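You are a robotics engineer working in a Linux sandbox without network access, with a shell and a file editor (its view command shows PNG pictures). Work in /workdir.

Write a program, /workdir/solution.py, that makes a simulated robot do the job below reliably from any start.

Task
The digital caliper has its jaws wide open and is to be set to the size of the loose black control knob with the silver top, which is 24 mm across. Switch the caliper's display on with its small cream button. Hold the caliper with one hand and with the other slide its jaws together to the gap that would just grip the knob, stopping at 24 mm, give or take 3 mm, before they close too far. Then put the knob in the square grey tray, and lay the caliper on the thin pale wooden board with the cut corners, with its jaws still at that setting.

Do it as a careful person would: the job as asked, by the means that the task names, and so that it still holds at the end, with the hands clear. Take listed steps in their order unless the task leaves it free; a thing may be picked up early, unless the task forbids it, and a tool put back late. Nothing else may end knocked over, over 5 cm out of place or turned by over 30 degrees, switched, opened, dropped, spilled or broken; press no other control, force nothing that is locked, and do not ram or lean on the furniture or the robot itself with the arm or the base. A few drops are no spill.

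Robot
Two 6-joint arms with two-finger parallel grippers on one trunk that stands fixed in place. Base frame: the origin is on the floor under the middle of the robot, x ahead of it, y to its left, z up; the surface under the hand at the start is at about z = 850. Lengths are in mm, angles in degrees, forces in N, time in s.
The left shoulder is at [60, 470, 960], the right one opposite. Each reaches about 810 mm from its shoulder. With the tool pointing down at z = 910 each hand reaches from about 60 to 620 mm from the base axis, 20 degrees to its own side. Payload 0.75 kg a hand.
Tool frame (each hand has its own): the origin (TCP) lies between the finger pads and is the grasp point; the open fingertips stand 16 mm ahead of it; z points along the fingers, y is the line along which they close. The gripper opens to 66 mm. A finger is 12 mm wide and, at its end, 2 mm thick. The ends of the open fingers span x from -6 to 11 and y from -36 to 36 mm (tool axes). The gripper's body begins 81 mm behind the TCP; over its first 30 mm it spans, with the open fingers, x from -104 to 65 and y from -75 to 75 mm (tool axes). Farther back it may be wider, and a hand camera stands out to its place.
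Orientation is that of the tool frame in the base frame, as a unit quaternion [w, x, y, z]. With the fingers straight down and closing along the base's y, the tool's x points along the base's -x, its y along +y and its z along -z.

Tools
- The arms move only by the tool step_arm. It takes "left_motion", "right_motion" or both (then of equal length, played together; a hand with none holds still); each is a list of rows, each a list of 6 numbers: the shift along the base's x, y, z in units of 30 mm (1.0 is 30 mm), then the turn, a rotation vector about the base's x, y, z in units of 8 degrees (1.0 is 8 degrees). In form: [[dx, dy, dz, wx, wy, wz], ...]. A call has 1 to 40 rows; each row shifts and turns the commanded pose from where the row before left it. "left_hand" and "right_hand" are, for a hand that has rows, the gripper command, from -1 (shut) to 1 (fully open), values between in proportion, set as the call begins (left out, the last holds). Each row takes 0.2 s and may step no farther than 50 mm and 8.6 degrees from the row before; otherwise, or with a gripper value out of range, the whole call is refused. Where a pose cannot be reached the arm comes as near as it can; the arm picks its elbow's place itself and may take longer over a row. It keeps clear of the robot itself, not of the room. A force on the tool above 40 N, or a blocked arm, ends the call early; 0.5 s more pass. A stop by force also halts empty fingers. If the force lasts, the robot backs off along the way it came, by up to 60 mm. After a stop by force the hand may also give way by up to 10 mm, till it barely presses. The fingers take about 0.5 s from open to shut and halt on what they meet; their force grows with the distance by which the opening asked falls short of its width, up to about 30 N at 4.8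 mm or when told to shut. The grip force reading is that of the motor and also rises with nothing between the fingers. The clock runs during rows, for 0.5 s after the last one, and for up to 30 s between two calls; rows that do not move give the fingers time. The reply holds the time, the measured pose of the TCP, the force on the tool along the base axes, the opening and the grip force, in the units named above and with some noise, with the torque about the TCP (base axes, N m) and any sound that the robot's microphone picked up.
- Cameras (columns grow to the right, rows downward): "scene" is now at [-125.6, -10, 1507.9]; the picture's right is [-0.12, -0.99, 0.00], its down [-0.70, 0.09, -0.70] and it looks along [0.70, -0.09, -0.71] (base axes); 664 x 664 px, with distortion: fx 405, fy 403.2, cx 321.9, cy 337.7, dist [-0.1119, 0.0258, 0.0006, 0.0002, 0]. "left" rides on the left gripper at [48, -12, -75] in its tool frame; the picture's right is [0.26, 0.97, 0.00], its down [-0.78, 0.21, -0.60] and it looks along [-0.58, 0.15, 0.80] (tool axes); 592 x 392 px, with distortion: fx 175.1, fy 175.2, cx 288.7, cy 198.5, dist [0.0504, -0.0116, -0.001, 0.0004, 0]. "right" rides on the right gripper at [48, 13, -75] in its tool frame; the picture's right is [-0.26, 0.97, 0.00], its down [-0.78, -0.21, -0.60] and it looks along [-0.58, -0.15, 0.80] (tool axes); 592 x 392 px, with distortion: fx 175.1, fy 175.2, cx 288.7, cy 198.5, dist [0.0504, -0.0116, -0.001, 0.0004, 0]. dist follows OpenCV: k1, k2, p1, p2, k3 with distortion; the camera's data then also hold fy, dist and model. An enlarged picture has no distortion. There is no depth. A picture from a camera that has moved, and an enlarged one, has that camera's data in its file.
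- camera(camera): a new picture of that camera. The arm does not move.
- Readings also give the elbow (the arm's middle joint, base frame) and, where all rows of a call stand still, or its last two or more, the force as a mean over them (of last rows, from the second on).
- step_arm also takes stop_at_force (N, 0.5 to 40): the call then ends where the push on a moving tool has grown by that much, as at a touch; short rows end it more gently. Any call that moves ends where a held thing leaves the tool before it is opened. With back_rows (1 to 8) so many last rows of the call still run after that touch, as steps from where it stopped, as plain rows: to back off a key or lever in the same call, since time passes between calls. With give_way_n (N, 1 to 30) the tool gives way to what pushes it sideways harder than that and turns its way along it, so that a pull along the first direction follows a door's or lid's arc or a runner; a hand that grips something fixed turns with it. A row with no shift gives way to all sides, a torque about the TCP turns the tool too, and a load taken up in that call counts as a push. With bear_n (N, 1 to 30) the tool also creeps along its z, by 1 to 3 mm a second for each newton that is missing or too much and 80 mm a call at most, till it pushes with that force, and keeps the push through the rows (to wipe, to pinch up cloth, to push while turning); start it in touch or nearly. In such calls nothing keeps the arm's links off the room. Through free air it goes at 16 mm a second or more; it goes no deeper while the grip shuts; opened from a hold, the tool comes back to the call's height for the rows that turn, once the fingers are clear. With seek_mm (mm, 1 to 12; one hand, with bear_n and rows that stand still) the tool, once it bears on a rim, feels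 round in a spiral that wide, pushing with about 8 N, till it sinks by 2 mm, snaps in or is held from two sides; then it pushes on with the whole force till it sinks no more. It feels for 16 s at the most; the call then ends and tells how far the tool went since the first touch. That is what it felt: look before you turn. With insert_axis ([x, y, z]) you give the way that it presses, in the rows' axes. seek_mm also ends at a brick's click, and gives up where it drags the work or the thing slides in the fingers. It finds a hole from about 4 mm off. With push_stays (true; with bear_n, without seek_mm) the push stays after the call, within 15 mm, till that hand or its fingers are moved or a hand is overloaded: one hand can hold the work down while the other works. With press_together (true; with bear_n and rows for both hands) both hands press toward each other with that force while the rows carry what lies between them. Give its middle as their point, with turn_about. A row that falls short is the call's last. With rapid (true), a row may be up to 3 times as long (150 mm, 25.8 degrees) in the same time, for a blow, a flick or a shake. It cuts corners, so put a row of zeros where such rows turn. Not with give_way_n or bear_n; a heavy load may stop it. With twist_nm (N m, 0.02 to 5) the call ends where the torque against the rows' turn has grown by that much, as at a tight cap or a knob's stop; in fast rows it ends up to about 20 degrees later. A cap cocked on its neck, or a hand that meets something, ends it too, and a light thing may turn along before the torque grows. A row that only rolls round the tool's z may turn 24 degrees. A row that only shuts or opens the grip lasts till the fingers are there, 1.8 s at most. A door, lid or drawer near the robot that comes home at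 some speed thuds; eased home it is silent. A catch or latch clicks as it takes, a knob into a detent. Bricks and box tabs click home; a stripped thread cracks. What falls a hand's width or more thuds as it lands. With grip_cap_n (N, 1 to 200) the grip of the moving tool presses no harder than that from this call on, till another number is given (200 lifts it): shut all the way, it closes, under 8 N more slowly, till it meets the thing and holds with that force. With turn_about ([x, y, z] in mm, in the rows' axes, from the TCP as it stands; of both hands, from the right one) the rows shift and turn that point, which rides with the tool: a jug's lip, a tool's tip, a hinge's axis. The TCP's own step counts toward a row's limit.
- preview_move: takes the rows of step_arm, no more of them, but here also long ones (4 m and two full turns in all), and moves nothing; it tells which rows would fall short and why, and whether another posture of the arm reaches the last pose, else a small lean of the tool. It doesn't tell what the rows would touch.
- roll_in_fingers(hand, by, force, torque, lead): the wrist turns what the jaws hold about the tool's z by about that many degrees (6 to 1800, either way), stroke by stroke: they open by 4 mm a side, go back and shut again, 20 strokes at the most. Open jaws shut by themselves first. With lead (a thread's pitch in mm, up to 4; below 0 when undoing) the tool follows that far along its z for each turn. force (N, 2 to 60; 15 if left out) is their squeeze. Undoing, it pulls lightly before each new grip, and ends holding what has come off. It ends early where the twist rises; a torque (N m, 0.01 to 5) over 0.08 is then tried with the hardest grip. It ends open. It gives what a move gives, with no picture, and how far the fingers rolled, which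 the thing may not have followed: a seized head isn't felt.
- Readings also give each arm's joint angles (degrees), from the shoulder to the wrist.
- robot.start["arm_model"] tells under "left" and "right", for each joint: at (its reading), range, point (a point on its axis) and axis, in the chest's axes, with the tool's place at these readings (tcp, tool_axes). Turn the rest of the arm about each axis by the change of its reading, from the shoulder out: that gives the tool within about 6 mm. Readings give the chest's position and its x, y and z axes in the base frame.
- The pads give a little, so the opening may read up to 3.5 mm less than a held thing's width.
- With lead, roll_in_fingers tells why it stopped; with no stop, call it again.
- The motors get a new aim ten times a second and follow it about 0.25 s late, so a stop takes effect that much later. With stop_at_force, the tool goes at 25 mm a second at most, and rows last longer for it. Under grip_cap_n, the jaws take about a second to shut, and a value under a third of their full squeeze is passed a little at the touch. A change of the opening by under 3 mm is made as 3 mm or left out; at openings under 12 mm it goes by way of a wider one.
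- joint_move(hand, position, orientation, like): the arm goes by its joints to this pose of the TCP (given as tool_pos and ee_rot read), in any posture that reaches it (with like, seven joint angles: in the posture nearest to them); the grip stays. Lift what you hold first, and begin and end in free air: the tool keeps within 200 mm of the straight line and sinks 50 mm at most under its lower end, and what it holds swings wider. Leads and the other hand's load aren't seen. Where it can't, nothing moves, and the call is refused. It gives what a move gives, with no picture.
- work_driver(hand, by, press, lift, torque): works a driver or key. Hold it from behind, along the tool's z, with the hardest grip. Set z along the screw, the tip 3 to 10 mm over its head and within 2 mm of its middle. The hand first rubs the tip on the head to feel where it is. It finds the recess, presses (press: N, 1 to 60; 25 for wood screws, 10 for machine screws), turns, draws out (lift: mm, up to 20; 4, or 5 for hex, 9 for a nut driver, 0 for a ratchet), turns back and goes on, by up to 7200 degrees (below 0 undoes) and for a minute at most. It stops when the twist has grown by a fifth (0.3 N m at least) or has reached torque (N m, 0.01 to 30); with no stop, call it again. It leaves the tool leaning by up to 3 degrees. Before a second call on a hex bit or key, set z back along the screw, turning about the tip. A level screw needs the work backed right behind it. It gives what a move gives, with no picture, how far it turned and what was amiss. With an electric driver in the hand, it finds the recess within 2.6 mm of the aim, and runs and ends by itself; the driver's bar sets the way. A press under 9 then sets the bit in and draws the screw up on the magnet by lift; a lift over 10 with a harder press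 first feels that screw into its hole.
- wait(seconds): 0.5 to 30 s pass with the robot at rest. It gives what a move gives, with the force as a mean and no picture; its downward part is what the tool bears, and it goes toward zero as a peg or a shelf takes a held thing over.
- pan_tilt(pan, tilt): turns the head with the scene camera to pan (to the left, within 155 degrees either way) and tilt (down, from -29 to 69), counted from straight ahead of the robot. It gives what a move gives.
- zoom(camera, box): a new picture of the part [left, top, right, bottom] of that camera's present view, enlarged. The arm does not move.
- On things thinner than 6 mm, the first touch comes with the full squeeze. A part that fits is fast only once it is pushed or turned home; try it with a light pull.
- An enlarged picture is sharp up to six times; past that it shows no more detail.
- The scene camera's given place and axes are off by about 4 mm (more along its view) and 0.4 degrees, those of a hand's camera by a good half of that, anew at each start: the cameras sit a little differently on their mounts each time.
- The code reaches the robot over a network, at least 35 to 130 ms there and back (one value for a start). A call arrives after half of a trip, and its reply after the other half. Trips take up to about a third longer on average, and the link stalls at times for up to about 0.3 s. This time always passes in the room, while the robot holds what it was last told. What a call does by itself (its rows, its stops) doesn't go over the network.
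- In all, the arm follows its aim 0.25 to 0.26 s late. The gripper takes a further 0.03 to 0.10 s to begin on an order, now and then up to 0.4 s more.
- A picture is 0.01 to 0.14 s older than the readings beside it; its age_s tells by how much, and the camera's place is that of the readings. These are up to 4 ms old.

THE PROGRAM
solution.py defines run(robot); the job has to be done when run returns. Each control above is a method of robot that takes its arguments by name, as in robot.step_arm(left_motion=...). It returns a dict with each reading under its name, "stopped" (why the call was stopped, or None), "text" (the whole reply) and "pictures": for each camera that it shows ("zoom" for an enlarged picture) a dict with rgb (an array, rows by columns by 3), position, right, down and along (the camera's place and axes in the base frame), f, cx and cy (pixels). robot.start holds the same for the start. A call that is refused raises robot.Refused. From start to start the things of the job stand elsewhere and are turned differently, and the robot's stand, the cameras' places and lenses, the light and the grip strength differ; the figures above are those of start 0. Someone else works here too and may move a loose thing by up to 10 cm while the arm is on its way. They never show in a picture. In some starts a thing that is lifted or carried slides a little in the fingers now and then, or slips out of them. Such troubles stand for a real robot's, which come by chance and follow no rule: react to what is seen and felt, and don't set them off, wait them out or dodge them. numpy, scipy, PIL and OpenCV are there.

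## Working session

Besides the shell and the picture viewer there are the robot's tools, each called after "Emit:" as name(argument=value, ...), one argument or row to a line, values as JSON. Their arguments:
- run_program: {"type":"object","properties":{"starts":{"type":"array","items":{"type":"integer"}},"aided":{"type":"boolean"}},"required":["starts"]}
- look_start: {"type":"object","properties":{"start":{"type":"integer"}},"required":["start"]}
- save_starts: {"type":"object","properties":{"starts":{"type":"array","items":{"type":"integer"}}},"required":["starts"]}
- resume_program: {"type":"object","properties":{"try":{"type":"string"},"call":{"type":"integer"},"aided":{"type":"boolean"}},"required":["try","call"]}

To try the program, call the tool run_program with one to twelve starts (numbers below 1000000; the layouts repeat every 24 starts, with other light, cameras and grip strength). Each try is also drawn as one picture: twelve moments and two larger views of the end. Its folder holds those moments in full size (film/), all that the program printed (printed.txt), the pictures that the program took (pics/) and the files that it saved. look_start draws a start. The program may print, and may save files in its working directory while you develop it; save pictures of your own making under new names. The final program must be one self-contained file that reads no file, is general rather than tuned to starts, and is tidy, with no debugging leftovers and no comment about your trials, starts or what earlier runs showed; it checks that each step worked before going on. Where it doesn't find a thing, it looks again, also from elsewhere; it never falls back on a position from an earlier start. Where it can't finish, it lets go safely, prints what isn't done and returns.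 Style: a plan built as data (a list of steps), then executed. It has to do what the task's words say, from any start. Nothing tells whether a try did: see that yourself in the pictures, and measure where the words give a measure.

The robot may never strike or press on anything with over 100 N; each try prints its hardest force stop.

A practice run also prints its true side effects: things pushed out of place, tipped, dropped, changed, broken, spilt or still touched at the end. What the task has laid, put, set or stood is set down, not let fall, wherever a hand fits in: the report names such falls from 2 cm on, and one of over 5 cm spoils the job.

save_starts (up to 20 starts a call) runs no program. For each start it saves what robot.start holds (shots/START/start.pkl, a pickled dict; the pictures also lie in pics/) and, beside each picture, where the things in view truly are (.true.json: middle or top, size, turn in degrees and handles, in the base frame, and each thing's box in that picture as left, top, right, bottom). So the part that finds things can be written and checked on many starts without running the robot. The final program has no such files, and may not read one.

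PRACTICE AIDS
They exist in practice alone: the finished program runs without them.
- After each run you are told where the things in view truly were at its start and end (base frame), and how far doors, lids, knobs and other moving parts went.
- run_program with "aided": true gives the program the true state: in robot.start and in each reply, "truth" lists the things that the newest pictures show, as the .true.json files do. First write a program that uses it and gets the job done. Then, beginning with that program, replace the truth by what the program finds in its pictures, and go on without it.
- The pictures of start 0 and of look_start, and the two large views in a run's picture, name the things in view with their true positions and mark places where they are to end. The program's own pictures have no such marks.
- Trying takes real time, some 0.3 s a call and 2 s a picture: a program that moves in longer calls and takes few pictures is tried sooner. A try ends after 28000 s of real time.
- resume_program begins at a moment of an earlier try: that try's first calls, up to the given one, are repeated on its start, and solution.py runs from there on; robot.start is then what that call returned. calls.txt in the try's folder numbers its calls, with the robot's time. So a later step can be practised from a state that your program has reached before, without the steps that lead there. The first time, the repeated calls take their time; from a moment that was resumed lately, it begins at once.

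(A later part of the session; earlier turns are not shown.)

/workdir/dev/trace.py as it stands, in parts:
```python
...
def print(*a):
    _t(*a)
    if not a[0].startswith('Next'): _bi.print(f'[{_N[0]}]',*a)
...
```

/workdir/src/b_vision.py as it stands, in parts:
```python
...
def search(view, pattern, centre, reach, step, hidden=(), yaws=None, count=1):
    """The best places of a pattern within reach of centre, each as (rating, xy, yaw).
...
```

```bash
cd /workdir; cat src/f_steps.py
```

```text
# ---------------------------------------------------------------- taking and carrying

HIGH, HOVER = 90.0, 45.0
CARRY_HEIGHT = 38.0
SLIDER_WIDTH, BEAM_WIDTH, KNOB_WIDTH = 28.0, 15.0, 21.0
OPENING_MARGIN = 22.0


def sight(view, model, guess, pivot, doubt):
    """The best fit of a model in a hand's picture, within doubt of a guess."""
    shifts = np.arange(-(doubt // 7), doubt // 7 + 1) * 7
    fits = [fit_edges(view, model, replace(guess, pose=make_pose((x, y, 0)) @ guess.pose), pivot,
                      (6, 3, 0.5), (10, 7, 5, 3, 2)) for x, y in product(shifts, shifts)]
    best = max(fits, key=lambda fit: fit.matched)
    if best.support < 0.5 or best.matched < 25:
        raise Retry(f"the {model.name} is not where it was")
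    return best


def close_in(hand, model, thing, grip, opening):
    """Bring a hand to just over its grip on a thing. Gives the thing as that hand sees it."""
    pivot = grip[:3, 3] + (thing.gap, 0, 0)
    hand.move(raised(thing.place(grip), HIGH))
    hand.move(raised(thing.place(grip), HOVER), step=12)
    thing = sight(hand.look(), model, thing, pivot, doubt=14)
    hand.open_to(opening)
    for height in (19, 15, 12):
        hand.move(raised(thing.place(grip), height), step=8)
        thing = sight(hand.look(), model, thing, pivot, doubt=7)
        if np.linalg.norm(twist(hand.pose, thing.place(grip))[:2]) < 3.5:
            return thing
    raise Retry(f"the {hand.side} hand doesn't come to rest over its grip")


def can_take(hand, pose, *further):
    return hand.can_reach(raised(pose, HIGH), pose, *further)


def toward_shoulder(hand, pose):
    """The heading, in a thing's frame, at which a hand's camera faces its own shoulder."""
    return bearing(hand.arm.shoulder - pose[:3, 3]) - yaw_of(pose)


def nearest_first(hands, pose):
    return sorted(hands, key=lambda hand: np.linalg.norm(hand.arm.shoulder - pose[:3, 3]))


def room(points, obstacles):
    """The least distance from points to the outlines of things, each with its pose."""
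    return min(-depth_inside(outline, pose, point)
               for outline, pose in obstacles for point in points)


def plan_carry(thing, grips, goals):
    """The first goal to which a hand can carry a thing, with the first grip that allows it."""
    grips = [(hand, grip) for hand, grip in grips if can_take(hand, thing.place(grip))]
    for goal in goals:
        for hand, grip in grips:
            pick, put = thing.place(grip), replace(thing, pose=goal).place(grip)
            if can_take(hand, pick, raised(pick, CARRY_HEIGHT), raised(put, CARRY_HEIGHT), put):
                return hand, grip, goal
    return None


def carry_over(hand, model, thing, grip, width, goal):
    """Pick a thing up and bring it over a goal. Gives the hand's pose for setting it down."""
    thing = close_in(hand, model, thing, grip, width + OPENING_MARGIN)
    hand.come_down(thing.place(grip))
    hand.grip(width)
    put = goal @ np.linalg.inv(levelled(thing.pose)) @ hand.pose
    put[2, 3] = (goal @ grip)[2, 3]
    hand.move(raised(hand.pose, CARRY_HEIGHT), step=10)
    hand.travel(raised(put, BENCH_Z + CARRY_HEIGHT - goal[2, 3]))
    return put


def set_down(hand, put):
    hand.touch_down(put, push=3.5, doubt=10)
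    hand.let_go()


def carry_caliper(survey, goals):
    """Carry the caliper by its slider to the first of the goals in reach, if there is one."""
    grips = [(hand, hand_pose((37, 0), 3.0, heading, lean))
             for lean, hand, heading in product((20, 10, 30, 35), survey.hands, (180, 0))]
    plan = plan_carry(survey.caliper, grips, goals)
    if plan:
        hand, grip, goal = plan
        set_down(hand, carry_over(hand, CALIPER_MODEL, survey.caliper, grip, SLIDER_WIDTH, goal))
    return bool(plan)


def free_places(outline, middle, yaws, obstacles):
    """Poses for a thing on the bare bench in front of the robot, clear of obstacles."""
    border = np.vstack([np.linspace(*ends, 8) for ends in pairwise([*outline, outline[0]])])
    poses = [flat_pose((x, y), yaw) @ make_pose(-middle)
             for yaw, x, y in product(yaws, (340, 310, 380, 420, 280), (10, -25, 45, 80))]
    return [pose for pose in poses if room(carried(pose, at_height(border, 0)), obstacles) > 25]


def lay_caliper_ready(survey):
    """Move the caliper to where both hands can work on it."""
    obstacles = [(TRAY_RIM, survey.tray), (BOARD_OUTLINE, survey.board), (KNOB_FOOT, survey.knob)]
    goals = (pose for pose in free_places(CALIPER_OUTLINE, CALIPER_MIDDLE, (-90, 90), obstacles)
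             if plan_sliding(survey.hands, replace(survey.caliper, pose=pose)))
    if not carry_caliper(survey, goals):
        raise Retry("no hand can bring the caliper within reach")


# ---------------------------------------------------------------- the steps

def switch_display_on(survey):
    """Press the cream button with the shut fingertips."""
    caliper = survey.caliper
    for lean, hand in product((8, 20, 30), nearest_first(survey.hands, caliper.pose)):
        press = hand_pose(CREAM_BUTTON[:2], CREAM_BUTTON[2], toward_shoulder(hand, caliper.pose),
                          lean, aligned=(7.5, 0, 16))
        if can_take(hand, caliper.place(press)):
            caliper = close_in(hand, CALIPER_MODEL, caliper, press, opening=0)
            hand.touch_down(caliper.place(press), push=6, doubt=4)
            hand.move(raised(hand.pose, 35), step=8)
            return
    lay_caliper_ready(survey)


def plan_sliding(hands, caliper):
    """Which hand can hold the tail and which can work the slider, with their grips.
    The two lean away from each other to make room for their cameras' mounts."""
    hold = hand_pose((203 - caliper.gap, 0), 0, 0, 35)
    slide = hand_pose((34, 0), 3.5, 180, 35)
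    end = replace(caliper, gap=TARGET_GAP).place(slide)
    for holder, mover in (hands, hands[::-1]):
        if can_take(holder, caliper.place(hold)) and can_take(mover, caliper.place(slide), end):
            return holder, hold, mover, slide
    return None


def slide_to_size(hand, caliper):
    """Move the gripped slider by one long stroke and then short ones, gauging after each."""
    along, last_stroke = levelled(caliper.pose)[:3, 0], 0.0
    for _ in range(12):
        excess = caliper.gap - TARGET_GAP
        if -0.7 < excess < 0.9:
            return
        stroke = 6 - excess if excess > 10 else np.clip(-0.8 * excess, -2.5, 2.5)
        start = hand.pose
        if stroke * last_stroke > 0 and abs(stroke) < 3:
            hand.nudge(stroke * along)
        else:
            hand.move(make_pose(stroke * along) @ start, step=3)
        last_stroke, went = stroke, twist(start, hand.pose)[:3] @ along
        view = hand.look()
        caliper = replace(caliper, pose=hand.pose @ np.linalg.inv(start) @ caliper.pose)
        caliper = caliper.with_gap(caliper.gap + went)
        caliper = sight(view, CALIPER_MODEL, caliper, (caliper.gap + 30, 0, 5), doubt=0)
        caliper = gauge(view, caliper, caliper.gap + np.linspace(-5, 5, 51))


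def set_jaws(survey):
    """Hold the beam by its tail with one hand, and work the slider with the other."""
    plan = plan_sliding(survey.hands, survey.caliper)
    if plan is None:
        lay_caliper_ready(survey)
        return
    holder, hold, mover, slide = plan
    caliper = close_in(holder, CALIPER_MODEL, survey.caliper, hold, BEAM_WIDTH + OPENING_MARGIN)
    holder.touch_down(caliper.place(hold), push=3.5, doubt=4)
    holder.grip(BEAM_WIDTH)
    caliper = close_in(mover, CALIPER_MODEL, survey.caliper, slide, SLIDER_WIDTH + OPENING_MARGIN)
    mover.come_down(caliper.place(slide))
    mover.grip(SLIDER_WIDTH)
    slide_to_size(mover, caliper)
    mover.let_go()
    mover.stand_back()
    holder.let_go()


def finger_corners(pose, opening):
    """The outer corners of the open fingers, up to a little over the height of the tray."""
    return carried(pose, [(x, side * (opening / 2 + 2 + 0.4 * up), 16 - up)
                          for up, side in product((0, 15, 30), (1, -1))
                          for x in (-1 - 0.2 * up, 8.7 + 0.2 * up)])


def knob_grips(survey):
    """Grips on the knob: first those whose fingers stay well clear of the tray and the caliper."""
    obstacles = [(TRAY_RIM, survey.tray), (CALIPER_OUTLINE, survey.caliper.pose)]
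    grips = [(hand, hand_pose((0, 0), 4.5, toward_shoulder(hand, survey.knob) + turn, lean))
             for hand, turn, lean in product(nearest_first(survey.hands, survey.tray),
                                             sorted(range(-90, 91, 15), key=abs), (20, 30, 8))]
    return sorted(grips, key=lambda option: -min(10, room(
        finger_corners(survey.knob @ option[1], KNOB_WIDTH + OPENING_MARGIN), obstacles)))


def bring_knob_nearer(survey):
    """Move the knob to where the hand that reaches the tray can take it."""
    obstacles = [(TRAY_RIM, survey.tray), (BOARD_OUTLINE, survey.board),
                 (CALIPER_OUTLINE, survey.caliper.pose)]
    knob = Fit(survey.knob)
    plan = plan_carry(knob, knob_grips(survey), free_places(KNOB_FOOT, np.zeros(3), [0], obstacles))
    if plan is None:
        raise Retry("no hand can bring the knob within reach")
    hand, grip, goal = plan
    set_down(hand, carry_over(hand, KNOB_MODEL, knob, grip, KNOB_WIDTH, goal))


def shift_into_tray(view, goal):
    """The least shift from a goal to a place where the tray hides the wood all around."""
    around = at_height(np.vstack([disc(0, 0, radius, 48) for radius in (25, 35, 45)]),
                       TRAY_TOP - TRAY_FLOOR)
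    for shift in sorted(product(range(-18, 19, 3), range(-18, 19, 3), [0]), key=np.linalg.norm):
        if view.sample("wood", view.project([carried(goal, around) + shift])).sum() < 1:
            return shift
    raise Retry("the tray is not where it was")


def put_knob_in_tray(survey):
    knob = Fit(survey.knob)
    goals = [flat_pose(survey.tray[:2, 3], turn, TRAY_FLOOR) for turn in (0, 30, -30, 60, -60)]
    plan = plan_carry(knob, knob_grips(survey), goals)
    if plan is None:
        bring_knob_nearer(survey)
        return
    hand, grip, goal = plan
    put = carry_over(hand, KNOB_MODEL, knob, grip, KNOB_WIDTH, goal)
    set_down(hand, make_pose(shift_into_tray(hand.look(), goal)) @ put)


def poses_on_board(survey):
    """Poses for the caliper on the board, the best first: lengthwise, in the middle, with little
    turning, clear of the arms' bases, and not sticking out toward the things behind the board."""
    far_edge = carried(survey.board, at_height(BOARD_OUTLINE, 0))[:, 0].max()
    bases = [(disc(0, 0, 110), make_pose(hand.arm.shoulder)) for hand in survey.hands]
    rated = []
    for turn, shift in product(range(0, 360, 15), (0, 12, 22)):
        pose = (survey.board @ make_pose((0, 0, BOARD_TOP), (0, 0, turn))
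                @ make_pose((shift, -3, 0) - CALIPER_MIDDLE))
        outline = carried(pose, at_height(CALIPER_OUTLINE, 0))
        flaws = (wrapped(2 * turn) / 45, (shift - 12) / 12,
                 wrapped(yaw_of(pose) - yaw_of(survey.caliper.pose)) / 60,
                 max(outline[:, 0].max() - far_edge - 6, 0) / 4, min(room(outline, bases), 0) / 5)
        rated.append((np.linalg.norm(flaws), pose))
    return [pose for _, pose in sorted(rated, key=lambda entry: entry[0])[:20]]


def lay_caliper_on_board(survey):
    if not carry_caliper(survey, poses_on_board(survey)):
        lay_caliper_ready(survey)


# ---------------------------------------------------------------- the plan

@dataclass(frozen=True)
class Step:
    task: str
    act: Callable
    is_done: Callable


PLAN = [
    Step("switch the caliper's display on", switch_display_on, Survey.display_is_on),
    Step("slide the jaws to the knob's size", set_jaws, Survey.jaws_are_set),
    Step("put the knob in the tray", put_knob_in_tray, Survey.knob_is_in_tray),
    Step("lay the caliper on the board", lay_caliper_on_board, Survey.caliper_is_on_board),
]
MOST_ROUNDS = 20


def clear_hands(hands):
    """Set down what the hands hold, and take them out of the way."""
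    for hand in hands:
        if hand.gripped_at is not None:
            hand.put_back()
    for hand in hands:
        hand.stand_back()


def run(robot):
    """In each round, look at the bench anew and do the first step that doesn't hold yet."""
    readings = dict(robot.start)
    hands = [Hand(robot, readings, side) for side in ("left", "right")]
    robot.pan_tilt(pan=0, tilt=48)
    left_to_do = PLAN
    for rounds_left in reversed(range(MOST_ROUNDS)):
        try:
            clear_hands(hands)
            survey = Survey(robot, hands)
            left_to_do = list(dropwhile(lambda step: step.is_done(survey), PLAN))
            if not left_to_do:
                print("The job is done.")
                return
            if rounds_left > 1:
                print(f"Next: {left_to_do[0].task}.")
                left_to_do[0].act(survey)
        except Retry as trouble:
            print(f"Beginning again: {trouble}.")
    print(f"Not done: {'; '.join(step.task for step in left_to_do)}.")
```

```bash
cd /workdir; cat dev/trace.py dev/lib.py dev/sum.sh dev/t_cal.py dev/t_board.py dev/t_plan.py; ls runs | tail -20; ls runs/013_start9 runs/013_start9/pics | head -40; ls shots/0
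```

```text
# ---- development tracing
import functools as _ft, pickle as _pk, time as _tm, builtins as _bi
_LOG=[]; _N=[0]; _F=open('trace.txt','w')
def _t(*a): _bi.print(*a,file=_F,flush=True)
def print(*a):
    _t(*a)
    if not a[0].startswith('Next'): _bi.print(f'[{_N[0]}]',*a)
def _r(a,n=1): return np.round(np.asarray(a,float),n).tolist()
def _wrap(cls,name,after):
    f=getattr(cls,name) if not isinstance(cls,dict) else cls[name]
    @_ft.wraps(f)
    def g(*a,**k):
        try: out=f(*a,**k)
        except Retry as e:
            _t('   !',name,e); raise
        after(out,*a,**k); return out
    if isinstance(cls,dict): cls[name]=g
    else: setattr(cls,name,g)
def _mv(out,h,goal,**k):
    t=twist(goal,h.pose); _t(f' [{_N[0]}] {h.side}','move',_r(goal[:3,3],0),'hd',round(yaw_of(goal)),'err',_r(t[:3]),_r(t[3:]),'F',_r(h.reading('force'),0),'w',h.reading('width'))
_wrap(Hand,'move',_mv)
_wrap(Hand,'sink',lambda o,h,g: _t(f' [{_N[0]}]   sink',_r(twist(g,h.pose)[:3]),'F',_r(h.reading('force'),0),h.reading('width')))
_wrap(globals(),'gauge',lambda o,v,c,g: _t('    gauge',round(c.gap,1),'->',round(o.gap,1)))
_wrap(globals(),'shift_into_tray',lambda o,v,g: _t('    tray shift',o))
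_lb=Hand.learn_bias
def _learn(h,aimed,motion):
    a=h.angles; J=h.arm.forward(a)[1]; old=h.bias.copy(); _lb(h,aimed,motion)
    _LOG.append(('lead',_N[0],h.side,a,aimed-a,np.linalg.solve(J,motion),old,h.bias.copy(),motion,h.pose,h.reading('width'),h.gripped_at is not None))
Hand.learn_bias=_learn
def _td(out,h,goal,**k):
    t=twist(goal,h.pose); _t(f' [{_N[0]}] {h.side} touched err',_r(t[:3]),_r(t[3:]),'F',_r(h.reading('force'),0))
_wrap(Hand,'touch_down',_td)
_wrap(Hand,'open_to',lambda o,h,w: _t(f' [{_N[0]}] {h.side} open_to',round(w),'->',h.reading('width'),h.reading('grasp_force')))
_wrap(Hand,'look',lambda o,h: (_t(f' [{_N[0]}] {h.side} look shift',_r(h.camera_shift)),_LOG.append(('look',_N[0],h.side,h.pose,h.reading('width'),o.shift))))
_si0=sight
def sight(view,model,guess,pivot,*a,**k):
    try: fit=_si0(view,model,guess,pivot,*a,**k)
    except Retry:
        _LOG.append(('sight',_N[0],model.name,guess.pose,guess.gap,None,None,pivot)); raise
    _t('    sight',model.name,'moved',_r(carried(fit.pose,pivot)-carried(guess.pose,pivot)),'tilt',_r(twist(levelled(fit.pose),fit.pose)[3:5]),'yaw',round(yaw_of(fit.pose),1),'z',round(carried(fit.pose,pivot*np.array([1,1,0]))[2]-BENCH_Z,1),'gap',round(fit.gap,1),fit.matched,round(fit.support,2))
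    _LOG.append(('sight',_N[0],model.name,guess.pose,guess.gap,fit.pose,fit.gap,pivot))
    return fit
_wrap(Survey,'find',lambda o,s,p,*a: _t(f' [{_N[0]}] found',p.name,_r(o[1][:2,3]),round(yaw_of(o[1])),o[0].camera))
def _se(o,view,p,centre,reach,*a,**k):
    if np.ndim(reach)==0 and reach>10: _t('    rating',p.name,round(o[0][0],2),_r(o[0][1],0))
_wrap(globals(),'search',_se)
_wrap(globals(),'display_contrast',lambda o,v,c: _t('    display',round(float(o),2),'gap',round(c.gap,2),'support',round(c.support,2),'z',round(carried(c.pose,CALIPER_MIDDLE)[2]-BENCH_Z,1),'tilt',_r(twist(levelled(c.pose),c.pose)[3:5])))
class _Counted:
    def __init__(s,r): s._r=r
    def __getattr__(s,n):
        v=getattr(s._r,n)
        if n in('start','Refused'): return v
        def f(**k):
            _N[0]+=1
            out=v(**k)
            if out.get('stopped'): _t('   stopped:',out['text'][:400].replace('\n',' | '))
            return out
        return f
_run=run
def run(robot):
    t0=_tm.time()
    try: _run(_Counted(robot))
    finally:
        _pk.dump(_LOG,open('log.pkl','wb')); _bi.print('calls',_N[0],'real',round(_tm.time()-t0))
import glob,sys,json,pickle,time
sys.path.insert(0,'/workdir/dev')
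from util import load
from PIL import Image
for _f in sorted(glob.glob('/workdir/src/[a-y]_*.py')): exec(compile(open(_f).read(),_f,'exec'),globals())
def truth(s):
    T={}
    for c in ['scene','left','right']:
        for t in json.load(open(f'/workdir/shots/{s%24}/pics/000_{c}.true.json'))['things']:
            if 'centre' in t: T.setdefault(t['name'],t)
    return T
def draw(view,model,fit,sc=1):
    im=cv2.resize(view.rgb.astype(np.uint8),None,fx=sc,fy=sc,interpolation=cv2.INTER_CUBIC)
    P,Tn,_=model.outline(carried(np.linalg.inv(fit.pose),view.eye),fit.gap)
    px,n,o,w,op=match_edges(view,carried(fit.pose,P),Tn@fit.pose[:3,:3].T,2)
    for a,oo,ww,p in zip(px,o,w,op):
        if abs(a).max()<3000: cv2.circle(im,tuple(int(v) for v in ((a+.5)*sc-.5).round()),1,(0,255,0) if abs(oo)<.8 and ww>.3 and p else (255,0,255) if p else (0,128,255),-1)
    return im
def tile(ims,cols,out):
    h=max(i.shape[0] for i in ims);w=max(i.shape[1] for i in ims);rows=(len(ims)+cols-1)//cols
    m=np.zeros((h*rows,w*cols,3),np.uint8)
    for k,i in enumerate(ims): m[k//cols*h:][:i.shape[0],k%cols*w:k%cols*w+i.shape[1]]=i
    Image.fromarray(m).save(out)
import os,re
def looks(run):
    """(call, side, view, pose, width, sights) for each hand look of a run"""
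    L=pickle.load(open(f'{run}/log.pkl','rb'))
    files={h:[f for f in sorted(glob.glob(f'{run}/pics/*_{h}.png')) if not os.path.basename(f).startswith('000')] for h in('left','right')}
    out=[]
    for e in L:
        if e[0]=='look':
            f=files[e[2]].pop(0)
            out.append(dict(call=e[1],side=e[2],file=f,shift=e[5],pose=e[3],width=e[4],sights=[]))
        elif e[0]=='sight' and out: out[-1]['sights'].append(e[2:])
    return out
def vw(l): return View(load(l['file']),l['side'],l['shift'])
#!/bin/sh
# summary of traces of a run number
for d in /workdir/runs/$1_start*; do echo "== $(basename $d): gaps $(grep -o 'display [0-9.]* gap [-0-9.]*' $d/trace.txt | awk '{printf "%s ",$4}') | gauge $(grep -o 'gauge.*' $d/trace.txt | awk '$4<40 && $2!=45 {printf "%s ",$4}') | touch $(grep -o 'touched err \[[^]]*\]' $d/trace.txt | sed 's/touched err //; s/, /,/g' | tr '\n' ' ')"; done
exec(open('/workdir/dev/lib.py').read())
def cal(view,xy):
    r,xy,yaw=search(view,SLIDER,np.array(xy),25,1.5)[0]
    _,xy,yaw=search(view,SLIDER,xy,6,1.25,yaws=yaw+np.arange(-6,7,2))[0]
    slider=flat_pose(xy,yaw)
    f0=fit_edges(view, CALIPER_MODEL, Fit(slider).with_gap(45), (75, 0, 5),(4, 2, 0.01), (8, 5, 3, 2))
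    t=time.time(); g=gauge(view,f0,np.arange(0,150,.5)); t=time.time()-t
    f=fit_edges(view, CALIPER_MODEL, g,CALIPER_MIDDLE, (4, 2, 2), (4, 3, 2))
    return r,yaw,g.gap,f,t
if __name__=='__main__':
  for s in range(12):
    T=truth(s)
    v=View(load(f'runs/006_start{s}/pics/004_zoom.png'),'scene')
    c=T['caliper slider']; u=np.array(T['digital caliper']['centre'][:2]); r,xy,_=search(v,SLIDER,u,70,2.5)[0]; r,yaw,g,f,t=cal(v,xy)
    print(s,round(r,2),yaw,round(yaw_of(f.pose),1),g,round(f.gap,2),f.matched,round(f.support,2),round(t,2))
  for run in sorted(glob.glob('runs/010_*')):
    sc=sorted(glob.glob(run+'/pics/*_scene.png'))[1:]
    found=re.findall(r'found caliper \[([-\d.]+), ([-\d.]+)\].*?gap ([-\d.]+)',open(run+'/trace.txt').read(),flags=re.S)
    for fn,(x,y,gap) in list(zip(sc,found))[:7]:
        n=int(os.path.basename(fn)[:3]); v=View(load(f'{run}/pics/{n+1:03d}_zoom.png'),'scene')
        r,yaw,g,f,t=cal(v,(float(x),float(y)))
        print(run[-7:],n,round(r,2),yaw,round(yaw_of(f.pose),1),g,round(f.gap,2),'old',gap,f.matched,round(f.support,2))
exec(open('/workdir/dev/lib.py').read())
np.set_printoptions(suppress=True,linewidth=220,precision=2)
def end_cases():
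    for run in sorted(glob.glob('runs/01[03]_*')):
        tr=open(run+'/trace.txt').read()
        if 'job is done' not in tr and not run.endswith('013_start4'): continue
        s=int(run.split('start')[1]); b=truth(s)['maple cover blank']
        sc=sorted(glob.glob(run+'/pics/*_scene.png'))[-1]; n=int(os.path.basename(sc)[:3])
        x,y=map(float,re.findall(r'found caliper \[([-\d.]+), ([-\d.]+)\]',tr)[-1])
        v=View(load(f'{run}/pics/{n+1:03d}_zoom.png'),'scene')
        r,xy,yaw=search(v,SLIDER,np.array((x,y)),25,1.5)[0]
        _,xy,yaw=search(v,SLIDER,xy,6,1.25,yaws=yaw+np.arange(-6,7,2))[0]
        f=fit_edges(v, CALIPER_MODEL, Fit(flat_pose(xy,yaw)).with_gap(45), (75, 0, 5),(4, 2, 0.01), (8, 5, 3, 2))
        f=fit_edges(v, CALIPER_MODEL, gauge(v,f,np.arange(0,150,.5)),CALIPER_MIDDLE, (4, 2, 2), (4, 3, 2))
        yield run,View(load(sc),'scene'),v,f,b
if __name__=='__main__':
  ims=[]
  for run,ov,v,f,b in end_cases():
    out=[]
    for rim in (6,3):
        w=v.without(caliper_solids(f,rim))
        r,xy,yaw=search(w,BOARD,np.array(b['centre'][:2]),25,1.8)[0]
        terms=[]
        def rate(mean):
            unevenness = mean("face", "tone_squared") - mean("face", "tone") ** 2
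            paleness = mean("around", "redness") - mean("face", "redness")
            T=[brighter(mean, "face", "figure", 0.08),brighter(mean, "face", "side", 0.4),ramp(paleness, -0.02, 0.05),ramp(unevenness, 0.025, 0.003),mean("face", "wood") ** 4 * mean("figure", "wood") ** 4]
            terms.append([t[1,1] for t in T]); return T[0]
        search(w,replace(BOARD,rate=rate),xy,1.8,1.8,yaws=[yaw])
        out.append(f'{r:.2f} {(xy-b["centre"][:2]).round(0)} {np.array(terms[0])}')
        if rim==6: ims.append(w.rgb[150:550,150:550].astype(np.uint8))
    print(run[5:],*out)
  tile([cv2.resize(i,(300,300)) for i in ims],4,'/tmp/a.png')
exec(open('dev/lib.py').read())
st=pickle.load(open('shots/0/start.pkl','rb'))
rd=dict(st)
hands=[Hand(None,rd,h) for h in('left','right')]
for h in hands:
    q=h.arm.route(h.angles,[h.rest],30)[-1]
    rd[h.side+'_tool_pos']=h.rest[:3,3];rd[h.side+'_ee_rot']=np.roll(Rotation.from_matrix(h.rest[:3,:3]).as_quat(),1);rd[h.side+'_joint angles']=np.insert(q,2,0)
    print(h.side,q.round(),h.can_reach(h.lookout))
class S: pass
def fake(s):
    T=truth(s);v=S();v.hands=hands
    g=lambda n:flat_pose(T[n]['centre'][:2],T[n]['yaw'])
    v.caliper=Fit(g('digital caliper')@make_pose(-CALIPER_MIDDLE),70);v.knob=flat_pose(T['spare control knob']['centre'][:2],0);v.tray=g('grey tray');v.board=g('maple cover blank')
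    return v
def lean(g): return round(np.degrees(np.arccos(-g[2,2])))
if __name__=='__main__':
  for s in range(24):
    try: v=fake(s)
    except KeyError as e: print(s,e);continue
    t=time.time()
    p=plan_sliding(hands,v.caliper)
    g=knob_grips(v)
    k=plan_carry(Fit(v.knob),g,[flat_pose(v.tray[:2,3],t_,4) for t_ in (0,30,-30,60,-60)])
    v.caliper.gap=24
    grips=[(hand, hand_pose((37, 0), 3.0, heading, l)) for l, hand, heading in product((20, 10, 30, 35), hands, (180, 0))]
    G=poses_on_board(v);c=plan_carry(v.caliper,grips,G)
    far=carried(v.board, at_height(BOARD_OUTLINE, 0))[:, 0].max()
    print(s,'slide',p and p[0].side,'| knob',k and (k[0].side,lean(k[1]),round(wrapped(yaw_of(k[1])-toward_shoulder(k[0],v.knob))),round(yaw_of(k[2])),round(room(finger_corners(v.knob@k[1],43),[(TRAY_RIM,v.tray)]))),
      '| cal',c and (c[0].side,lean(c[1]),round(yaw_of(c[1])),[i for i,x in enumerate(G) if x is c[2]],'askew',round(wrapped(2*(yaw_of(c[2])-yaw_of(v.board)))/2),'swing',round(wrapped(yaw_of(c[2])-yaw_of(v.caliper.pose))),'over',round(carried(c[2],at_height(CALIPER_OUTLINE,0))[:,0].max()-far),(carried(c[2],CALIPER_MIDDLE)-v.board[:3,3])[:2].round()),round(time.time()-t,1))
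008_start0
008_start1
008_start2
009_start0
010_start1
010_start14
010_start2
010_start3
010_start6
010_start8
011_start0
012_start0
013_start10
013_start11
013_start12
013_start4
013_start5
013_start6
013_start7
013_start9
runs/013_start9:
calls.txt
film
film.png
log.pkl
pics
printed.txt
solution.py
trace.txt

runs/013_start9/pics:
000_left.json
000_left.png
000_right.json
000_right.png
000_scene.json
000_scene.png
005_scene.json
005_scene.png
006_zoom.json
006_zoom.png
010_right.json
010_right.png
014_right.json
014_right.png
016_right.json
016_right.png
032_scene.json
032_scene.png
033_zoom.json
033_zoom.png
037_right.json
037_right.png
041_scene.json
041_scene.png
042_zoom.json
042_zoom.png
046_right.json
046_right.png
050_scene.json
pics
start.pkl
```

```bash
cd /workdir; ls -lt /tmp/*.py 2>/dev/null | head; for f in $(ls -t /tmp/*.py | head -4); do echo "#### $f"; cat $f; done; head -30 runs/013_start9/trace.txt
```

```text
-rw-r--r-- 1 agent agent 1135 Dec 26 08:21 /tmp/b3.py
-rw-r--r-- 1 agent agent 1242 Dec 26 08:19 /tmp/b2.py
-rw-r--r-- 1 agent agent 2317 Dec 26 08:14 /tmp/c2.py
-rw-r--r-- 1 agent agent 1692 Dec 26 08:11 /tmp/c1.py
-rw-r--r-- 1 agent agent 1293 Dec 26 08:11 /tmp/v1.py
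-rw-r--r-- 1 agent agent 1251 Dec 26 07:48 /tmp/v3.py
-rw-r--r-- 1 agent agent 1408 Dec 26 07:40 /tmp/p1.py
-rw-r--r-- 1 agent agent  663 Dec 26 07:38 /tmp/v2.py
-rw-r--r-- 1 agent agent 1092 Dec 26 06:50 /tmp/t.py
-rw-r--r-- 1 agent agent  832 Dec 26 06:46 /tmp/r.py
#### /tmp/b3.py
__name__='x'
exec(open('/workdir/dev/t_board.py').read())
sys.path.insert(0,'/workdir/dev')
def calfit(v,xy0):
    r,xy,yaw=search(v,SLIDER,np.array(xy0),25,1.5)[0]
    _,xy,yaw=search(v,SLIDER,xy,6,1.25,yaws=yaw+np.arange(-6,7,2))[0]
    f=fit_edges(v, CALIPER_MODEL, Fit(flat_pose(xy,yaw)).with_gap(45), (75, 0, 5),(4, 2, 0.01), (8, 5, 3, 2))
    return fit_edges(v, CALIPER_MODEL, gauge(v,f,np.arange(0,150,.5)),CALIPER_MIDDLE, (4, 2, 2), (4, 3, 2))
for run in sorted(glob.glob('runs/01[03]_*')):
    tr=open(run+'/trace.txt').read()
    sc=sorted(glob.glob(run+'/pics/*_scene.png'))[1:]
    found=re.findall(r'found caliper \[([-\d.]+), ([-\d.]+)\]',tr); out=[]; last=None
    for fn,xy in zip(sc,found):
        xy=np.array(xy,float)
        if last is not None and np.linalg.norm(xy-last)<15: continue
        last=xy
        n=int(os.path.basename(fn)[:3]); v=View(load(f'{run}/pics/{n+1:03d}_zoom.png'),'scene')
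        f=calfit(v,xy); H=caliper_solids(f,4)
        r,p,yaw=search(v,BOARD,carried(f.pose,(95,-8,0))[:2],25,1.8,H)[0]
        out.append(('ON ' if xy[1]<-140 else '')+f'{r:.2f}')
    print(run[5:],out,flush=True)
#### /tmp/b2.py
__name__='x'
exec(open('/workdir/dev/t_board.py').read())
for run,ov,v,f,b in end_cases():
    out=[]
    for rim in (4,7,10):
        H=caliper_solids(f,rim)
        r,xy,yaw=search(v,BOARD,np.array(b['centre'][:2]),25,1.8,H)[0]
        r,xy,yaw=search(v,BOARD,xy,6,1.5,H,yaws=yaw+np.arange(-6,7,2))[0]
        terms=[]
        def rate(mean):
            unevenness = mean("face", "tone_squared") - mean("face", "tone") ** 2
            paleness = mean("around", "redness") - mean("face", "redness")
            T=[brighter(mean, "face", "figure", 0.08),brighter(mean, "face", "side", 0.4),ramp(paleness, -0.02, 0.05),ramp(unevenness, 0.025, 0.003),mean("face", "wood") ** 4 * mean("figure", "wood") ** 4]
            terms.append([t[1,1] for t in T]); return T[0]
        search(v,replace(BOARD,rate=rate),xy,1.5,1.5,H,yaws=[yaw])
        out.append(f'{r:.2f} {(xy-b["centre"][:2]).round(0)}'+(f' {np.array(terms[0])}' if rim==7 else ''))
    t=time.time(); H=caliper_solids(f,7)
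    P=sorted([p for c in SEARCH_WINDOWS for p in search(ov,BOARD,c,SEARCH_REACH,BOARD.grain,H,count=2)],key=lambda p:-p[0])[:3]
    print(run[5:],*out,'| overview',[(round(p[0],2),int(np.linalg.norm(p[1]-b['centre'][:2]))) for p in P],round(time.time()-t,1))
#### /tmp/c2.py
import os; os.environ['OMP_NUM_THREADS']='1'; os.environ['OPENBLAS_NUM_THREADS']='1'
exec(open('/workdir/dev/lib.py').read())
cv2.setNumThreads(1)
import multiprocessing as mp
cases=[]; rng=np.random.default_rng(0)
for run in sorted(glob.glob('runs/013_*')):
    s=int(run.split('start')[1]); st=pickle.load(open(f'shots/{s}/start.pkl','rb'))
    L=pickle.load(open(run+'/log.pkl','rb')); n=0
    for l in looks(run):
        if l['width']>63 and l['sights'] and l['sights'][0][3] is not None and l['sights'][0][0]=='caliper' and n<3:
            n+=1; sg=l['sights'][0]; arm=Arm(st['arm_model'][l['side']],st['chest position'])
            q=[e for e in L if e[0]=='lead' and e[2]==l['side'] and e[1]<l['call']][-1][3]
            f=Fit(sg[3],sg[4]); v=vw(l)
            f=sight(v,CALIPER_MODEL,f,sg[5],14)
            for k in range(2):
                d=rng.normal(size=6)*[1.2,1.2,1.8,4.5,4.5,4.5]
                E=arm.forward(q+d)[0]@np.linalg.inv(arm.forward(q)[0])
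                cases.append((l,f,replace(f,pose=make_pose(rng.normal(size=3)*3)@E@f.pose),sg[5]))
def strat(v,g,pivot,back,step,span,spread,reaches,top):
    c=v.eye-back*v.axes[2]
    fs=[]
    for a,b in product(np.arange(-span,span+.1,step),repeat=2):
        if np.hypot(a,b)>span*1.2: continue
        R=make_pose(c,a*v.axes[0]+b*v.axes[1])@make_pose(-c)
        fs.append(fit_edges(v,CALIPER_MODEL,replace(g,pose=R@g.pose),pivot,spread,reaches))
    fs=sorted(fs,key=lambda f:-f.matched)[:top]
    for k in range(2): fs=[fit_edges(v,CALIPER_MODEL,f,pivot,(6,3,.5),(10,7,5,3,2)) for f in fs]
    return max(fs,key=lambda f:f.matched)
S={'a':(0,6,24,(15,6,.5),(32,20,13,8,5),6),'b':(0,8,24,(15,6,.5),(32,20,13,8,5),6),'c':(0,6,24,(20,5,.5),(24,16,11,7,4),6),'d':(100,3,12,(15,6,.5),(24,16,11,7,4),6)}
def job(a):
    name,i=a; l,f,g,pivot=cases[i]; v=vw(l); t=time.time()
    r=strat(v,g,pivot,*S[name])
    return np.linalg.norm(carried(r.pose,pivot)-carried(f.pose,pivot)),r.support,time.time()-t,np.linalg.norm(twist(f.pose,g.pose)[3:])
with mp.Pool() as p:
    for name in S:
        R=np.array(p.map(job,[(name,i) for i in range(len(cases))]))
        bad=R[:,0]>3
        print(name,len(R),'ok',(~bad).sum(),'t',R[:,2].mean().round(2),'good support min',R[~bad,1].min().round(2),'bad',R[bad][:,[0,1,3]].round(2).tolist(),flush=True)
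#### /tmp/c1.py
exec(open('/workdir/dev/lib.py').read())
np.set_printoptions(suppress=True,linewidth=220,precision=1)
PRI=np.array([1,1,1.5,3,3,3.]); NOISE=np.array([3,3,2,1,1,1.])
res=[]
for run in sorted(glob.glob('runs/01[03]_*')):
    s=int(run.split('start')[1]); st=pickle.load(open(f'shots/{s}/start.pkl','rb'))
    L=pickle.load(open(run+'/log.pkl','rb'))
    for side in ('left','right'):
        arm=Arm(st['arm_model'][side],st['chest position'])
        obs=[]; q=None; scene=None
        for l in looks(run):
            if l['side']!=side or not l['sights']: continue
            sg=l['sights'][0]
            if sg[3] is None: scene=None; continue
            if l['width']>63: scene=sg[1]; continue
            if scene is None: continue
            q=[e for e in L if e[0]=='lead' and e[2]==side and e[1]<l['call']][-1][3]
            if scene[2,3]>855.5: scene=None; continue
            P=levelled(scene); E=P@np.linalg.inv(sg[3]); T=l['pose']
            if sg[0]=='knob': 
                d=np.r_[P[:3,3]-sg[3][:3,3],0,0,0]
            else: d=twist(T,E@T)
            obs.append((sg[0],arm.forward(q)[1],d)); scene=None
        cal=[o for o in obs if o[0]=='caliper']
        if not cal or len(obs)<2: continue
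        J,d=cal[0][1:]
        A=J/NOISE[:,None]; delta=np.linalg.solve(A.T@A+np.diag(PRI**-2.),A.T@(d/NOISE))
        print(run[5:],side,'delta',delta,'res0',d-J@delta)
        for o in obs[:5]:
            if o is cal[0]: continue
            n=3 if o[0]=='knob' else 6
            print('      ',o[0][:4],'raw',o[2][:n],'pred err',(o[2]-o[1]@delta)[:n])
            res.append((o[2][:3],(o[2]-d)[:3],(o[2]-o[1]@delta)[:3]))
print(np.sqrt((np.array(res)**2).mean(axis=0)))
 [2] left move [304.0, 442.0, 1061.0] hd 180 err [-0.8, 1.0, 5.0] [-0.9, 0.5, 0.0] F [12.0, -3.0, 8.0] w 66.0
 [3] right move [304.0, -442.0, 1061.0] hd 180 err [-1.4, -1.1, 4.3] [1.3, 0.2, -0.1] F [11.0, 3.0, 5.0] w 66.0
    rating caliper 0.56 [412.0, 16.0]
 [5] found caliper [413.8, 16.0] -90 scene
    gauge 45.0 -> 71.0
    display 0.01 gap 70.15 support 0.96 z 5.0 tilt [0.3, 0.8]
Next: switch the caliper's display on.
 [6] right move [402.0, -13.0, 976.0] hd -122 err [-7.2, 3.8, -15.4] [-1.4, 0.8, 0.1] F [-13.0, -18.0, -5.0] w 66.0
 [7] right move [402.0, -13.0, 931.0] hd -122 err [-0.7, 0.2, 3.0] [0.2, 0.1, 0.2] F [15.0, 20.0, 3.0] w 66.0
 [8] right look shift [-0.4, -1.2, -0.7]
    sight caliper moved [11.6, -14.0, -13.0] tilt [-7.5, -5.9] yaw -87.6 z -7.3 gap 70.1 207 0.71
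 [9] right open_to 0 -> 0.0 22.9
 [10] right move [413.0, -27.0, 892.0] hd -119 err [0.0, -0.7, -0.9] [0.1, -0.1, 0.0] F [3.0, 4.0, 6.0] w 0.0
 [11] right look shift [-0.4, -1.2, -0.7]
    sight caliper moved [-2.9, 8.7, 0.3] tilt [-8.2, -6.3] yaw -87.3 z -6.9 gap 70.0 150 0.92
 [12] right move [410.0, -18.0, 889.0] hd -118 err [-0.1, -0.4, -1.3] [-0.1, -0.1, 0.0] F [-14.0, -23.0, -3.0] w 0.0
 [13] right look shift [-0.4, -1.2, -0.7]
    sight caliper moved [0.1, 1.1, 2.1] tilt [-7.9, -6.6] yaw -87.4 z -4.7 gap 69.9 134 0.92
 [14] right move [410.0, -17.0, 883.0] hd -118 err [0.4, -0.1, -0.3] [-0.0, 0.1, 0.2] F [0.0, -1.0, 5.0] w 0.0
 [15]   sink [-0.0, -0.4, 3.9] F [4.0, 5.0, 6.0] 0.0
 [16]   sink [-0.1, -0.3, 3.6] F [1.0, 0.0, 5.0] 0.0
 [17]   sink [-0.0, 0.4, 2.1] F [1.0, 1.0, 5.0] 0.0
 [18]   sink [0.1, 0.3, 1.1] F [4.0, 6.0, 7.0] 0.0
 [19]   sink [-0.1, 0.5, 0.3] F [5.0, 6.0, 8.0] 0.0
 [20]   sink [-0.1, 1.0, -0.1] F [8.0, 10.0, 9.0] 0.0
 [21]   sink [-0.2, 2.1, -0.2] F [12.0, 17.0, 13.0] 0.0
 [21] right touched err [-0.2, 2.1, -0.2] [0.6, -0.1, 0.3] F [12.0, 17.0, 13.0]
 [22] right move [410.0, -15.0, 911.0] hd -118 err [-1.0, 1.4, 1.1] [0.2, 0.1, -0.1] F [-0.0, -1.0, -9.0] w 0.0
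 [23] right move [409.0, -14.0, 962.0] hd -118 err [0.1, 0.2, -6.3] [-0.5, 0.4, -0.4] F [-13.0, -20.0, -8.0] w 0.0
 [24] right move [304.0, -442.0, 1061.0] hd 180 err [-1.0, -3.1, 13.0] [-0.0, -2.3, 0.2] F [10.0, 3.0, 3.0] w 0.0
```

```bash
cd /workdir; cat > /tmp/td.py <<'E'
import re,glob,sys
for d in sorted(glob.glob(f'runs/{sys.argv[1]}_start*')):
    seq=[];task='';last=None
    for l in open(d+'/trace.txt'):
        if l.startswith('Next'): task=l[6:12]
        m=re.search(r'sink \[(.*?)\] F \[(.*?)\]',l)
        if m: seq.append((float(m[1].split(',')[2]),float(m[2].split(',')[2]))); continue
        if 'touched' in l: print(d[9:],task,'Z',' '.join(f'{z:.1f}' for z,f in seq[-11:]),'| F',' '.join(f'{f:.0f}' for z,f in seq[-11:]),'F0',last)
        m=re.search(r'move .* F \[(.*?)\]',l)
        if m: last=m[1].split(',')[2]
        seq=[]
E
python3 /tmp/td.py 013
```

```text
start10 switch Z 5.4 2.9 1.0 0.2 0.0 -0.2 -0.7 -0.9 | F 5 5 5 4 5 6 10 13 F0  5.0
start10 slide  Z 4.9 1.9 1.6 0.7 0.9 0.8 | F 6 6 6 8 9 12 F0  7.0
start10 put th Z 12.0 10.2 9.3 7.6 6.5 6.0 | F 5 4 5 6 6 11 F0  6.0
start10 lay th Z 6.8 5.7 2.9 1.9 1.4 0.7 0.7 0.1 -1.7 -3.1 -3.2 | F 3 2 2 3 4 5 7 7 7 9 10 F0  6.0
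start11 switch Z 5.9 2.7 2.4 0.8 0.5 | F 4 4 4 6 8 F0  2.0
start11 slide  Z 13.0 8.0 7.5 6.1 5.8 5.3 3.7 3.4 | F 6 4 4 2 3 4 3 10 F0  5.0
start11 slide  Z 5.5 3.5 2.4 1.5 1.5 1.5 | F 6 6 6 7 8 10 F0  6.0
start11 put th Z 9.6 8.4 8.1 4.8 4.4 4.4 | F 5 5 5 5 10 9 F0  5.0
start11 lay th Z 11.9 10.9 9.2 6.8 5.5 4.8 3.3 2.2 2.0 1.8 | F 6 6 5 4 6 4 4 6 7 9 F0  6.0
start12 switch Z 8.6 8.4 6.0 5.0 3.7 3.6 3.0 0.8 -0.3 -0.5 -0.7 | F 3 3 4 4 3 1 3 4 4 3 6 F0  2.0
start12 slide  Z 4.5 2.4 1.2 -0.9 -1.0 -1.0 | F 5 5 5 7 8 10 F0  6.0
start12 put th Z 9.9 7.1 5.0 1.8 1.0 0.4 0.3 0.3 -0.2 -0.2 -0.1 | F 5 3 2 2 2 2 4 5 9 10 10 F0  7.0
start12 lay th Z 9.7 8.1 5.9 4.6 3.8 3.7 3.6 | F 5 7 6 6 7 10 11 F0  7.0
start4 switch Z 5.8 4.3 1.7 0.4 0.1 -0.3 -0.8 -0.7 -0.7 | F 5 6 6 6 7 6 9 12 14 F0  7.0
start4 slide  Z 5.2 4.1 2.8 1.0 -0.7 -0.8 | F 7 5 6 5 7 9 F0  6.0
start4 put th Z 10.9 9.7 8.5 8.4 8.4 8.3 | F 5 4 4 6 8 12 F0  6.0
start4 lay th Z 11.6 9.6 8.2 7.1 5.6 4.2 2.4 2.1 1.0 0.7 | F 6 7 5 5 5 5 6 7 9 12 F0  7.0
start5 switch Z 4.8 3.1 1.6 0.2 -0.8 -1.6 -2.1 -2.0 | F 6 5 5 5 6 8 10 13 F0  6.0
start5 slide  Z 6.8 3.6 3.5 1.9 0.6 0.5 | F 6 6 6 7 9 10 F0  5.0
start5 put th Z 11.9 11.0 9.0 7.5 5.5 5.4 5.6 | F 6 6 6 6 6 8 10 F0  6.0
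start5 lay th Z 3.8 1.6 -0.3 -0.4 -0.7 -0.8 -1.2 -2.7 -2.8 -3.0 -3.1 | F 3 3 4 3 5 6 6 5 8 8 9 F0  6.0
start6 switch Z 5.5 5.0 3.0 1.7 0.3 -0.0 -0.8 -1.0 -0.8 | F 4 6 5 6 7 6 9 11 14 F0  6.0
start6 slide  Z 10.6 8.7 7.7 5.4 4.0 3.2 1.5 -0.0 -0.5 -0.6 -0.8 | F 6 6 5 6 6 6 6 5 9 9 12 F0  6.0
start6 slide  Z 3.9 1.3 0.9 0.4 0.4 0.4 | F 5 5 4 9 10 12 F0  6.0
start6 put th Z 12.0 10.0 7.3 5.9 3.9 2.4 1.7 1.5 -0.3 -0.3 -0.4 | F 6 6 5 4 3 4 6 5 10 9 11 F0  7.0
start6 lay th Z 11.6 9.2 8.0 6.1 3.5 3.1 2.9 2.9 2.6 | F 7 6 8 6 5 8 8 9 11 F0  6.0
start7 switch Z 5.3 2.2 1.9 0.9 0.3 -0.1 -0.5 -0.6 | F 4 4 3 5 4 6 10 12 F0  5.0
start7 slide  Z 5.3 2.7 0.8 -0.8 -0.8 -0.9 -0.9 -1.0 | F 6 4 5 6 7 9 9 13 F0  6.0
start7 put th Z 4.5 2.4 -0.0 -2.5 -2.1 -3.1 -3.1 -4.6 -4.9 -4.9 -4.9 | F 2 0 1 2 3 3 4 8 10 9 10 F0  6.0
start7 lay th Z 11.1 9.2 8.3 6.2 4.2 2.3 1.8 1.3 | F 5 4 6 6 5 5 8 10 F0  7.0
start9 switch Z 3.9 3.6 2.1 1.1 0.3 -0.1 -0.2 | F 6 5 5 7 8 9 13 F0  5.0
```

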